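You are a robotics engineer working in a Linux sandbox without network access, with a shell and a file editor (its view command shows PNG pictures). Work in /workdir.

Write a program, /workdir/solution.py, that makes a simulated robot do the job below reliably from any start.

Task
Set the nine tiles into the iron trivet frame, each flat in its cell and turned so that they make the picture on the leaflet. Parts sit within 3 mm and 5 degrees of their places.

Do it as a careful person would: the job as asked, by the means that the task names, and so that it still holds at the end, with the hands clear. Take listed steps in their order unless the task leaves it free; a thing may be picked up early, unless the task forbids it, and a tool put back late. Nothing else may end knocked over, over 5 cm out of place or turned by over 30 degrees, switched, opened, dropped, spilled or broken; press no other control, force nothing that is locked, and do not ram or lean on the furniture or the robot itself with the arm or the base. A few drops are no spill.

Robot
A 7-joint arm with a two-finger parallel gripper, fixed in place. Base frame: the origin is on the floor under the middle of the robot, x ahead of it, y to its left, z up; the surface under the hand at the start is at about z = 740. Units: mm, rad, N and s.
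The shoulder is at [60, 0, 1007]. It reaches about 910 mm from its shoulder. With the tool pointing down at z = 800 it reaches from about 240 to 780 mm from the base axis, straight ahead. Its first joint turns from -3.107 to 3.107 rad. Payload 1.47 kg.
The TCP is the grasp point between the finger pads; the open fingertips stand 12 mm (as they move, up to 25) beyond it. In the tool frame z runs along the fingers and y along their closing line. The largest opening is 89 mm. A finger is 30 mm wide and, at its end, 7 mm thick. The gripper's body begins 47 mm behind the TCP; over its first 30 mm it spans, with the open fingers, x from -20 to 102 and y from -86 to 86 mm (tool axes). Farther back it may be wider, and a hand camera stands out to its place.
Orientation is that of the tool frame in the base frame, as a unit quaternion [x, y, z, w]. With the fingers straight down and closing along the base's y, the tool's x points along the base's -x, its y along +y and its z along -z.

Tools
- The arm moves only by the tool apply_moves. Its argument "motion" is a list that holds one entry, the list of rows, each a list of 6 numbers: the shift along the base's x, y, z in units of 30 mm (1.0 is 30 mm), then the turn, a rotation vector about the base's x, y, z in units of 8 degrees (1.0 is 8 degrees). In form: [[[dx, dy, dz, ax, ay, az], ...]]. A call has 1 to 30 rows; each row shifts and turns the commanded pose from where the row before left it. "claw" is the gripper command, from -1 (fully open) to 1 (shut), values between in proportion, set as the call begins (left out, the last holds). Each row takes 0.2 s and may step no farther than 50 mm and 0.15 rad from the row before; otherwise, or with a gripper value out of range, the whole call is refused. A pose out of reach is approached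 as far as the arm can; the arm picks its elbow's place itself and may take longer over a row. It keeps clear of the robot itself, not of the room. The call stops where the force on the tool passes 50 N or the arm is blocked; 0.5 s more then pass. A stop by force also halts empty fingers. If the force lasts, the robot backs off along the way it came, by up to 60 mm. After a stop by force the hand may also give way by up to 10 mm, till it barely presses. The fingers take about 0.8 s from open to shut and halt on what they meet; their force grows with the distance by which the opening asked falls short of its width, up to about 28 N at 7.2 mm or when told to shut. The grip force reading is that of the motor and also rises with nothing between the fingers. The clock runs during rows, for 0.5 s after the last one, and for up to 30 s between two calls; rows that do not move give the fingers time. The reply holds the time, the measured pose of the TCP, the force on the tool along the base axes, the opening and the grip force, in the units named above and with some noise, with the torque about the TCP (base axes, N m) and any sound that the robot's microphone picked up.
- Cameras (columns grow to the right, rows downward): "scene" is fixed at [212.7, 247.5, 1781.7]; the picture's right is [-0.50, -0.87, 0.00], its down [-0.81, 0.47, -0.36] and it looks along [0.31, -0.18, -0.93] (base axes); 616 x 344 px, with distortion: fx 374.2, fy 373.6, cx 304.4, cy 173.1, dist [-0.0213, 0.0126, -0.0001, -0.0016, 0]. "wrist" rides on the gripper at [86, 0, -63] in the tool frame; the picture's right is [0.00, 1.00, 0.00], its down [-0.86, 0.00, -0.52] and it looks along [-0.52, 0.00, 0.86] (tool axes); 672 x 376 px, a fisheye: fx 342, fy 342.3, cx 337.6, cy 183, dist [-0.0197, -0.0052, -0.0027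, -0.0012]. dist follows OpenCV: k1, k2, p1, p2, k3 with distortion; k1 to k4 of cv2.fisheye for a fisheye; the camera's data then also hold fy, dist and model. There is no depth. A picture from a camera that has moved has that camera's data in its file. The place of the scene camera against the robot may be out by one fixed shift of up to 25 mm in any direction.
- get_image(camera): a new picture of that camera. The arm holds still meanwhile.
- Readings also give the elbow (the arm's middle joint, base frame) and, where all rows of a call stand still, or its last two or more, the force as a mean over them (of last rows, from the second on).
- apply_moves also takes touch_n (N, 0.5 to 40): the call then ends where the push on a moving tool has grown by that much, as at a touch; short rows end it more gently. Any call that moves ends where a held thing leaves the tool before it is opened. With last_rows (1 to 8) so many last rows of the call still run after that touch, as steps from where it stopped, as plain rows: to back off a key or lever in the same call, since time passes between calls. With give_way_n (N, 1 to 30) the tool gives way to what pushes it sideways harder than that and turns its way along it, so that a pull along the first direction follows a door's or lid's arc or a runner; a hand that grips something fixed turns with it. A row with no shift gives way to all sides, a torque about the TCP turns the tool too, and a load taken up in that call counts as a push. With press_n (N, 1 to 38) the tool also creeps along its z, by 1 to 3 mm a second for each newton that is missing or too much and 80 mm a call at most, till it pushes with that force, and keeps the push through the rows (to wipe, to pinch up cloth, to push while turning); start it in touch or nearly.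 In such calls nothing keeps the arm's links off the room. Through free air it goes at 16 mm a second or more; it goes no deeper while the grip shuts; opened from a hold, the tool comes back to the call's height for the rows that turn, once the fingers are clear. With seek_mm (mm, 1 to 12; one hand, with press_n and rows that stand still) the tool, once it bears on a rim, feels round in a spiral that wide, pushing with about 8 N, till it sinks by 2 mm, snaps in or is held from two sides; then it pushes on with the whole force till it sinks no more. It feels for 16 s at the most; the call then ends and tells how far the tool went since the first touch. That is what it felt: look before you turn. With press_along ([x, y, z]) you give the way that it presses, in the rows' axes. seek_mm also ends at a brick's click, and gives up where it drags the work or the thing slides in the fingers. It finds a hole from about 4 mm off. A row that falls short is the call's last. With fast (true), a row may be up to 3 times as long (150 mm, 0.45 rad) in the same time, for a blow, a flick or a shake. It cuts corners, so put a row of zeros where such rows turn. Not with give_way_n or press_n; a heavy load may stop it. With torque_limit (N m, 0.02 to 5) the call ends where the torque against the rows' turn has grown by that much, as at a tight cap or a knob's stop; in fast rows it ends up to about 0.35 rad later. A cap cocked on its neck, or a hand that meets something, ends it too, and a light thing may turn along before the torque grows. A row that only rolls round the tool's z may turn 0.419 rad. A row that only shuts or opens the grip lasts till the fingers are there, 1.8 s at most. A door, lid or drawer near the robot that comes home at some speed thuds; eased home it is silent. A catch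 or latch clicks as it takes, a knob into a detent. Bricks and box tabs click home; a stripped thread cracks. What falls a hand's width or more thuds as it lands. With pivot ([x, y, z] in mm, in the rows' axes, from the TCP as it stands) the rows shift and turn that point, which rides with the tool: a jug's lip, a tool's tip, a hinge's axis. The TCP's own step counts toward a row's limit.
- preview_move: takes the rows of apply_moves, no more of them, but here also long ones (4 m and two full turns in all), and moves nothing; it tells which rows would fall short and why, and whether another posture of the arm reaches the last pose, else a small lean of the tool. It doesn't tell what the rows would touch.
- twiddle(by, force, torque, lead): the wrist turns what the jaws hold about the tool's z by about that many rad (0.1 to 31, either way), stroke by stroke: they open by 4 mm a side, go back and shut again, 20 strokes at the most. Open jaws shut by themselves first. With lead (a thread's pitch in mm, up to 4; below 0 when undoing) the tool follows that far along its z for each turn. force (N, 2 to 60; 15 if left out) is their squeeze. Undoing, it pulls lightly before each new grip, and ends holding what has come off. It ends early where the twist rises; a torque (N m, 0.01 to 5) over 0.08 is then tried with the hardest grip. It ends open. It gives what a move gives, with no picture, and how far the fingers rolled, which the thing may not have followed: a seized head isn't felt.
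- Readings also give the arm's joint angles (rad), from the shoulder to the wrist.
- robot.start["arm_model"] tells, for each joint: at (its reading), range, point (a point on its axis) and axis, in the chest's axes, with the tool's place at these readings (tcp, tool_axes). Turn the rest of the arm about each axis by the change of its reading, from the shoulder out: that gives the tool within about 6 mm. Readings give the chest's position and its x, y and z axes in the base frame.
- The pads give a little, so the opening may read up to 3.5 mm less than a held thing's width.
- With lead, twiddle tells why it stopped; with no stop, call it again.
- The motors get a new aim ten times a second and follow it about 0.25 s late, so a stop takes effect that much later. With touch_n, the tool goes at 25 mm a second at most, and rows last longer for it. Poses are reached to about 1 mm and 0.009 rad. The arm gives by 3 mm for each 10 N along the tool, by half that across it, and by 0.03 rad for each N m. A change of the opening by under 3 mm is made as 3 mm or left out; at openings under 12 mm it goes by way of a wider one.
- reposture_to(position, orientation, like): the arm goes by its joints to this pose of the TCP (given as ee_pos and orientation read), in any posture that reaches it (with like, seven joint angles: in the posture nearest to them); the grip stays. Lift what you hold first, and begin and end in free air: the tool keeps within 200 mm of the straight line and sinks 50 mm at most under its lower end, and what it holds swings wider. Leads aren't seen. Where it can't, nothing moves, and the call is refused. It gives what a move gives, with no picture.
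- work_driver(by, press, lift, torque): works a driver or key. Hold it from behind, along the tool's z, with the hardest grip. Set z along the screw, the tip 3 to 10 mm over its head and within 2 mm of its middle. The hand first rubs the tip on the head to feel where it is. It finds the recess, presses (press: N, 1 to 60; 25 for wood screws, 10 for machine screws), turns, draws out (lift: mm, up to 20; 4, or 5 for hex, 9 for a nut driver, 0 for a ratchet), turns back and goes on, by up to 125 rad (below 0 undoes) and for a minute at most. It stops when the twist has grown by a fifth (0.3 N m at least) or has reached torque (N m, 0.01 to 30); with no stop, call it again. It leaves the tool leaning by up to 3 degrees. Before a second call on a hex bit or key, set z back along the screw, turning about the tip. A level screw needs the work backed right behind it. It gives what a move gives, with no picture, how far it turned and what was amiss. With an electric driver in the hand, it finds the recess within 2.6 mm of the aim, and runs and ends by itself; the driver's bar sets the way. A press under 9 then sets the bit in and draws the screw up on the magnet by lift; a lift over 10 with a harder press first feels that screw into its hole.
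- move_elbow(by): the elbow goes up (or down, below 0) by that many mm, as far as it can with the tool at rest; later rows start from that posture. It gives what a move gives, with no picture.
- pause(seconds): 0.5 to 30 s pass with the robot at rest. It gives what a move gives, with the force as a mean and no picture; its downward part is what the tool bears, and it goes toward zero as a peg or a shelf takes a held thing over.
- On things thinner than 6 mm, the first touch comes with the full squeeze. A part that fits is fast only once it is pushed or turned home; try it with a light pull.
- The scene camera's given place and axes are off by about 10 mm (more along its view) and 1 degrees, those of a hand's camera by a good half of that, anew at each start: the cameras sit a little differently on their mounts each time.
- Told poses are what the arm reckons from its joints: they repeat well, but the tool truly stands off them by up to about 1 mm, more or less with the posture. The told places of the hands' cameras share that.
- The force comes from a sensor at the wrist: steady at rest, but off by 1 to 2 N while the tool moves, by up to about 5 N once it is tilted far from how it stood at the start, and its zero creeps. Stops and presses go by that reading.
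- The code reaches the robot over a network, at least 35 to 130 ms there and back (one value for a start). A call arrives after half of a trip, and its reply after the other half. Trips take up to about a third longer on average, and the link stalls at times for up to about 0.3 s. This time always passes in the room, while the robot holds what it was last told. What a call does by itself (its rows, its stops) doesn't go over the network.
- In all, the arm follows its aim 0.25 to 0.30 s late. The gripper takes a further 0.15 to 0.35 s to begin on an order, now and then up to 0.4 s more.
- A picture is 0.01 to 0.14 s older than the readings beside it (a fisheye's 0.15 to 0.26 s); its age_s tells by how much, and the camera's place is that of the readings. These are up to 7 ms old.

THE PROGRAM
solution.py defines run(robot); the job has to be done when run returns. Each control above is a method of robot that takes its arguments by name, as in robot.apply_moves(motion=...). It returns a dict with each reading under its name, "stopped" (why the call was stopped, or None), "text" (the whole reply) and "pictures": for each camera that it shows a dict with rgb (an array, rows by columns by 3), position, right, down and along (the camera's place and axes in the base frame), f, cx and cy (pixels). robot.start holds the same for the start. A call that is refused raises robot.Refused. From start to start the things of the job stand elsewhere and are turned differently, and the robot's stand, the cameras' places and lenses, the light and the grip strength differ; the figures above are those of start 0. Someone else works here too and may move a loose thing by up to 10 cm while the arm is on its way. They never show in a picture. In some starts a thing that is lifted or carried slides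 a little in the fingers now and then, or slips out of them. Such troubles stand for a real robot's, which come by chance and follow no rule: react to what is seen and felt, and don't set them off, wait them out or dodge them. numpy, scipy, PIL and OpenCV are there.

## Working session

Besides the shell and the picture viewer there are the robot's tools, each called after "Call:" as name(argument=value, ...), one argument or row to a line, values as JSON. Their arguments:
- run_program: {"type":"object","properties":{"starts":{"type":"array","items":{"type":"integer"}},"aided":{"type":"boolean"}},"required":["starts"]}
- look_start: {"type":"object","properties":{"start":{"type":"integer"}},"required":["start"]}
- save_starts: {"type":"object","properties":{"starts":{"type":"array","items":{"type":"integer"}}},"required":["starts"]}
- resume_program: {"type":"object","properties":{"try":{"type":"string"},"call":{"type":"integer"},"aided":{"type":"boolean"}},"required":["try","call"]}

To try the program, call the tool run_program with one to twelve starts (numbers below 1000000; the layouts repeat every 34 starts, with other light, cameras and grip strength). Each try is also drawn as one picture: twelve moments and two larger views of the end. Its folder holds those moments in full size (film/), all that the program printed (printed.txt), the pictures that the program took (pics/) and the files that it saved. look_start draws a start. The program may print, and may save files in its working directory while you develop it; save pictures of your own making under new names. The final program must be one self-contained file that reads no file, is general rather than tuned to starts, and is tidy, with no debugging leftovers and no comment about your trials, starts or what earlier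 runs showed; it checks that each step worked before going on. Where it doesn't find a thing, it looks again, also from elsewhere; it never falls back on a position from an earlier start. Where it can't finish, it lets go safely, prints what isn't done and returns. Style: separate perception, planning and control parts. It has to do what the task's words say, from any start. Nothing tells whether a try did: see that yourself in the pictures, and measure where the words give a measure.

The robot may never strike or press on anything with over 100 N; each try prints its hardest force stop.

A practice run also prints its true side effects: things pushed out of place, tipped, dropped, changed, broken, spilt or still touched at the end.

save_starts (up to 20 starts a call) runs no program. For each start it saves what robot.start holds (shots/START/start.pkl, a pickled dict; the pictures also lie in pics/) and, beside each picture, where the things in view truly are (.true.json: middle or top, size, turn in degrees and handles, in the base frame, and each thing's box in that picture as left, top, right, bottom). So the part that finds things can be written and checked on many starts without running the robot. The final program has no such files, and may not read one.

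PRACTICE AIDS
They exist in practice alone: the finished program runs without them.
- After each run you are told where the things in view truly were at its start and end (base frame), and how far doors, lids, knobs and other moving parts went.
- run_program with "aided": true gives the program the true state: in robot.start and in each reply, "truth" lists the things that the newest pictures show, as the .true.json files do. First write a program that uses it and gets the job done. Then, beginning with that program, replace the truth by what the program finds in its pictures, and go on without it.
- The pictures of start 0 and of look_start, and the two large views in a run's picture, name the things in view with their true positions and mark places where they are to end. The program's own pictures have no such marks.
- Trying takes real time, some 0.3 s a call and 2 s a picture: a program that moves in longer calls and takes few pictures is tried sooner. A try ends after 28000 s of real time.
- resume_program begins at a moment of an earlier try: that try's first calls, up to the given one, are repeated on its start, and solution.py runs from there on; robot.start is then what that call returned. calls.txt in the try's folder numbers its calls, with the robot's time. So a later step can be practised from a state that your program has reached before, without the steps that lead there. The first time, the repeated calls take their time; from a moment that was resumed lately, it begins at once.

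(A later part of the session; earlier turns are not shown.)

View /workdir/dev/a.png

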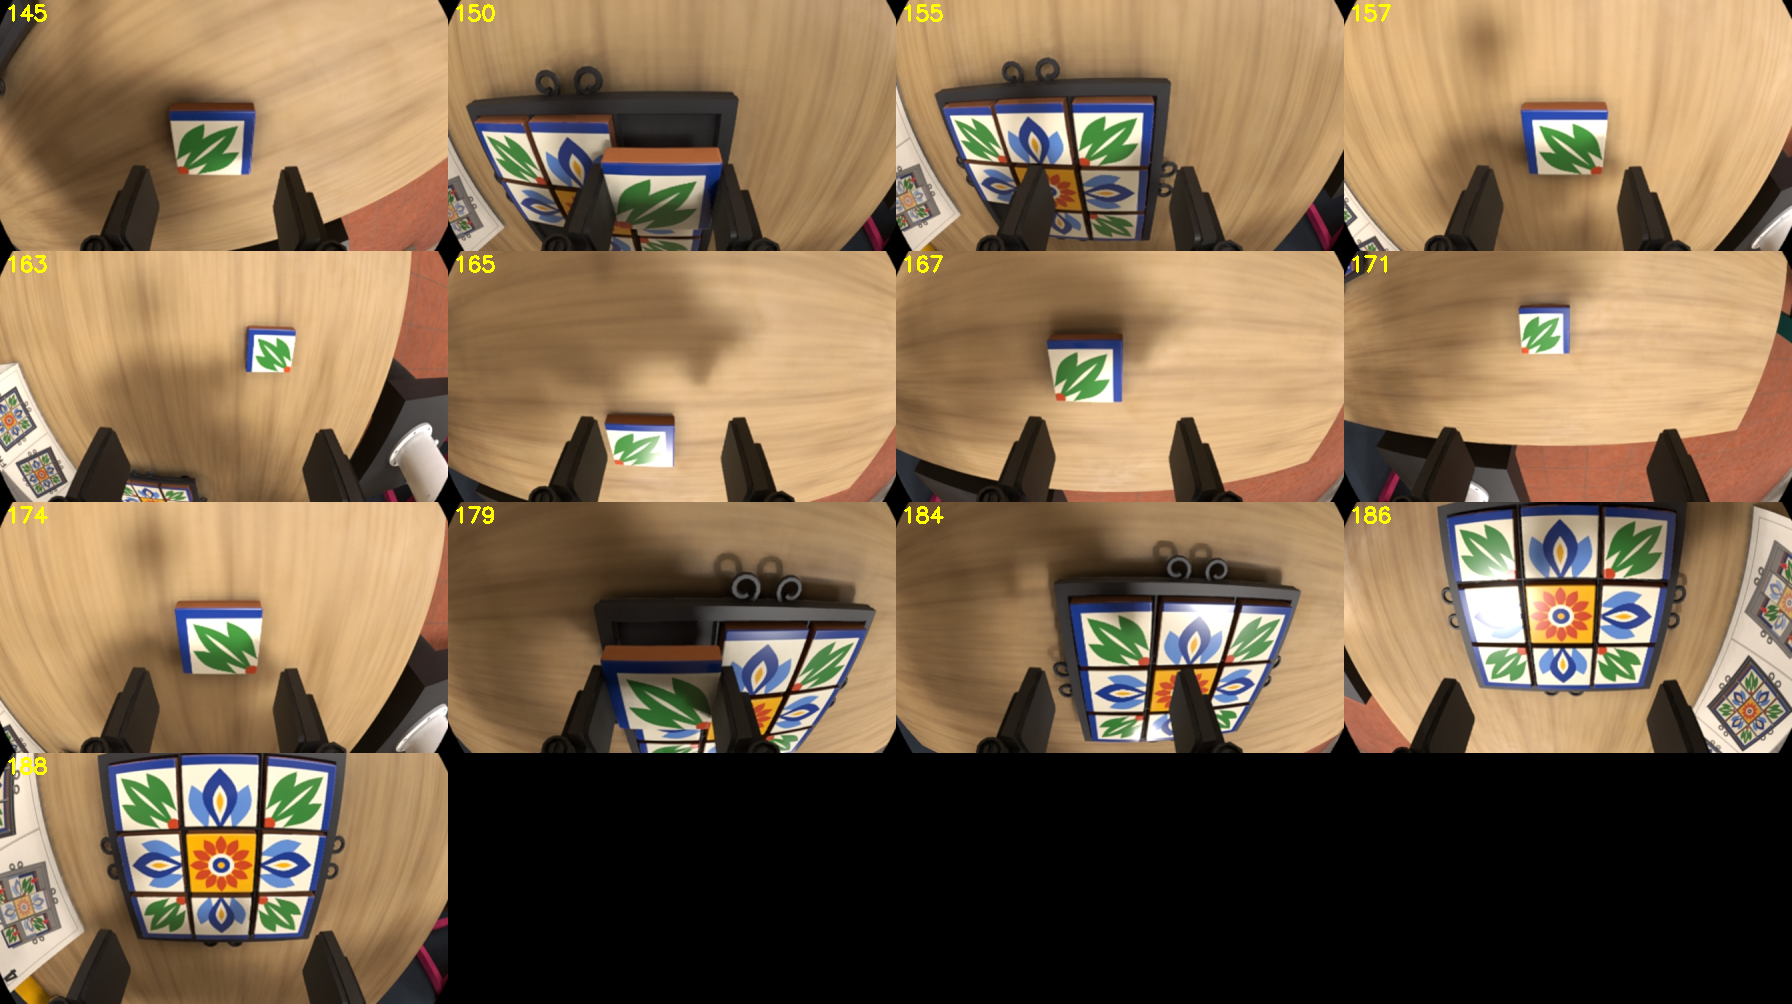

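View /workdir/dev/b.png

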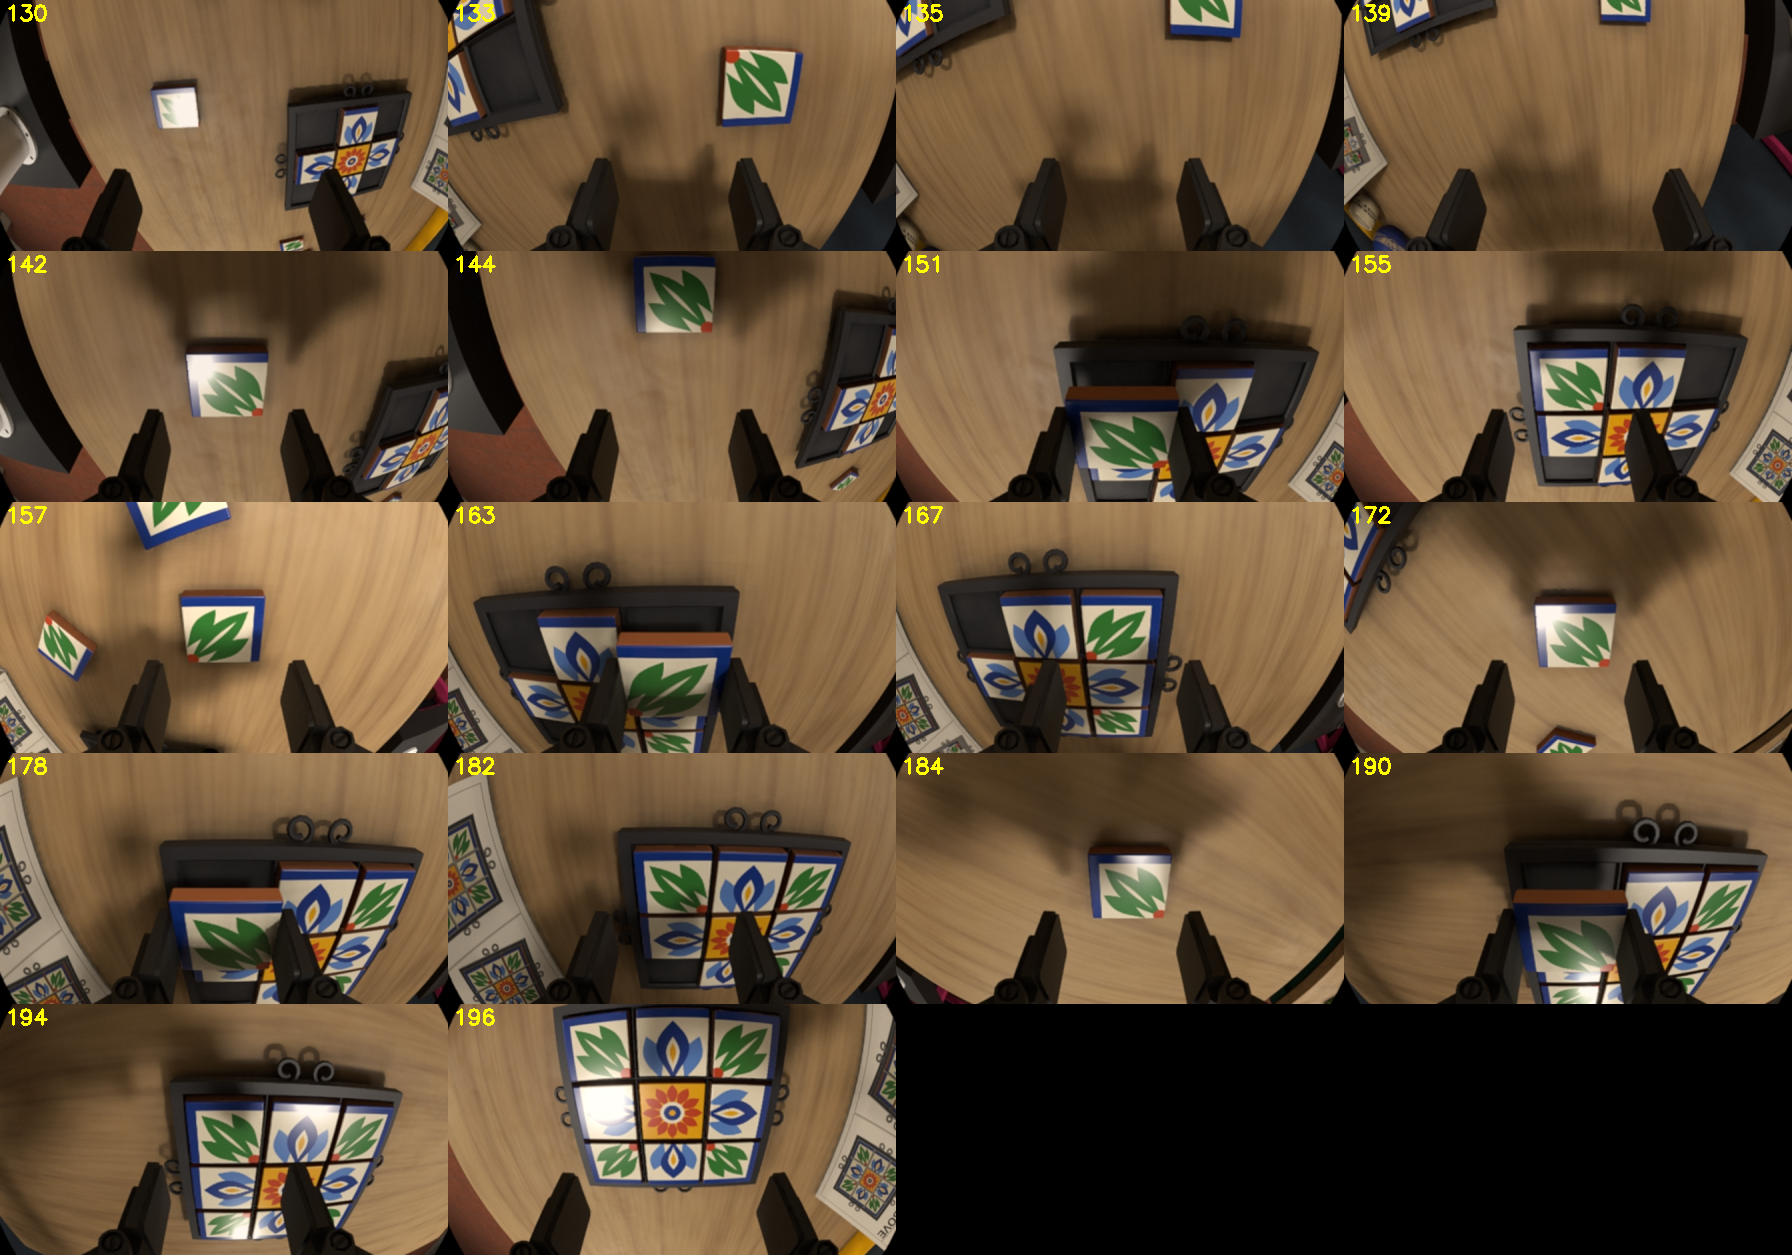

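```bash
cd /workdir && cmp solution.py runs/022_start135/solution.py && cmp solution.py runs/021_start104/solution.py && echo same; grep -nE "DEBUG|LOG|open\(|pickle|truth|imwrite" solution.py; cat runs/02[12]_start*/printed.txt | sed 's/row [0-9]*/row N/' | sort | uniq -c
```

```text
same
     24 All nine tiles lie in their cells.
      5 Setback: a leaf tile isn't where it was
      2 Setback: a sunflower tile isn't where it was
      5 Setback: stopped in row N: the held thing left the tool; the commanded pose is now the measured one
      2 Setback: the fingers met something on the way to a tile
      2 Setback: the fingers missed the tile
```

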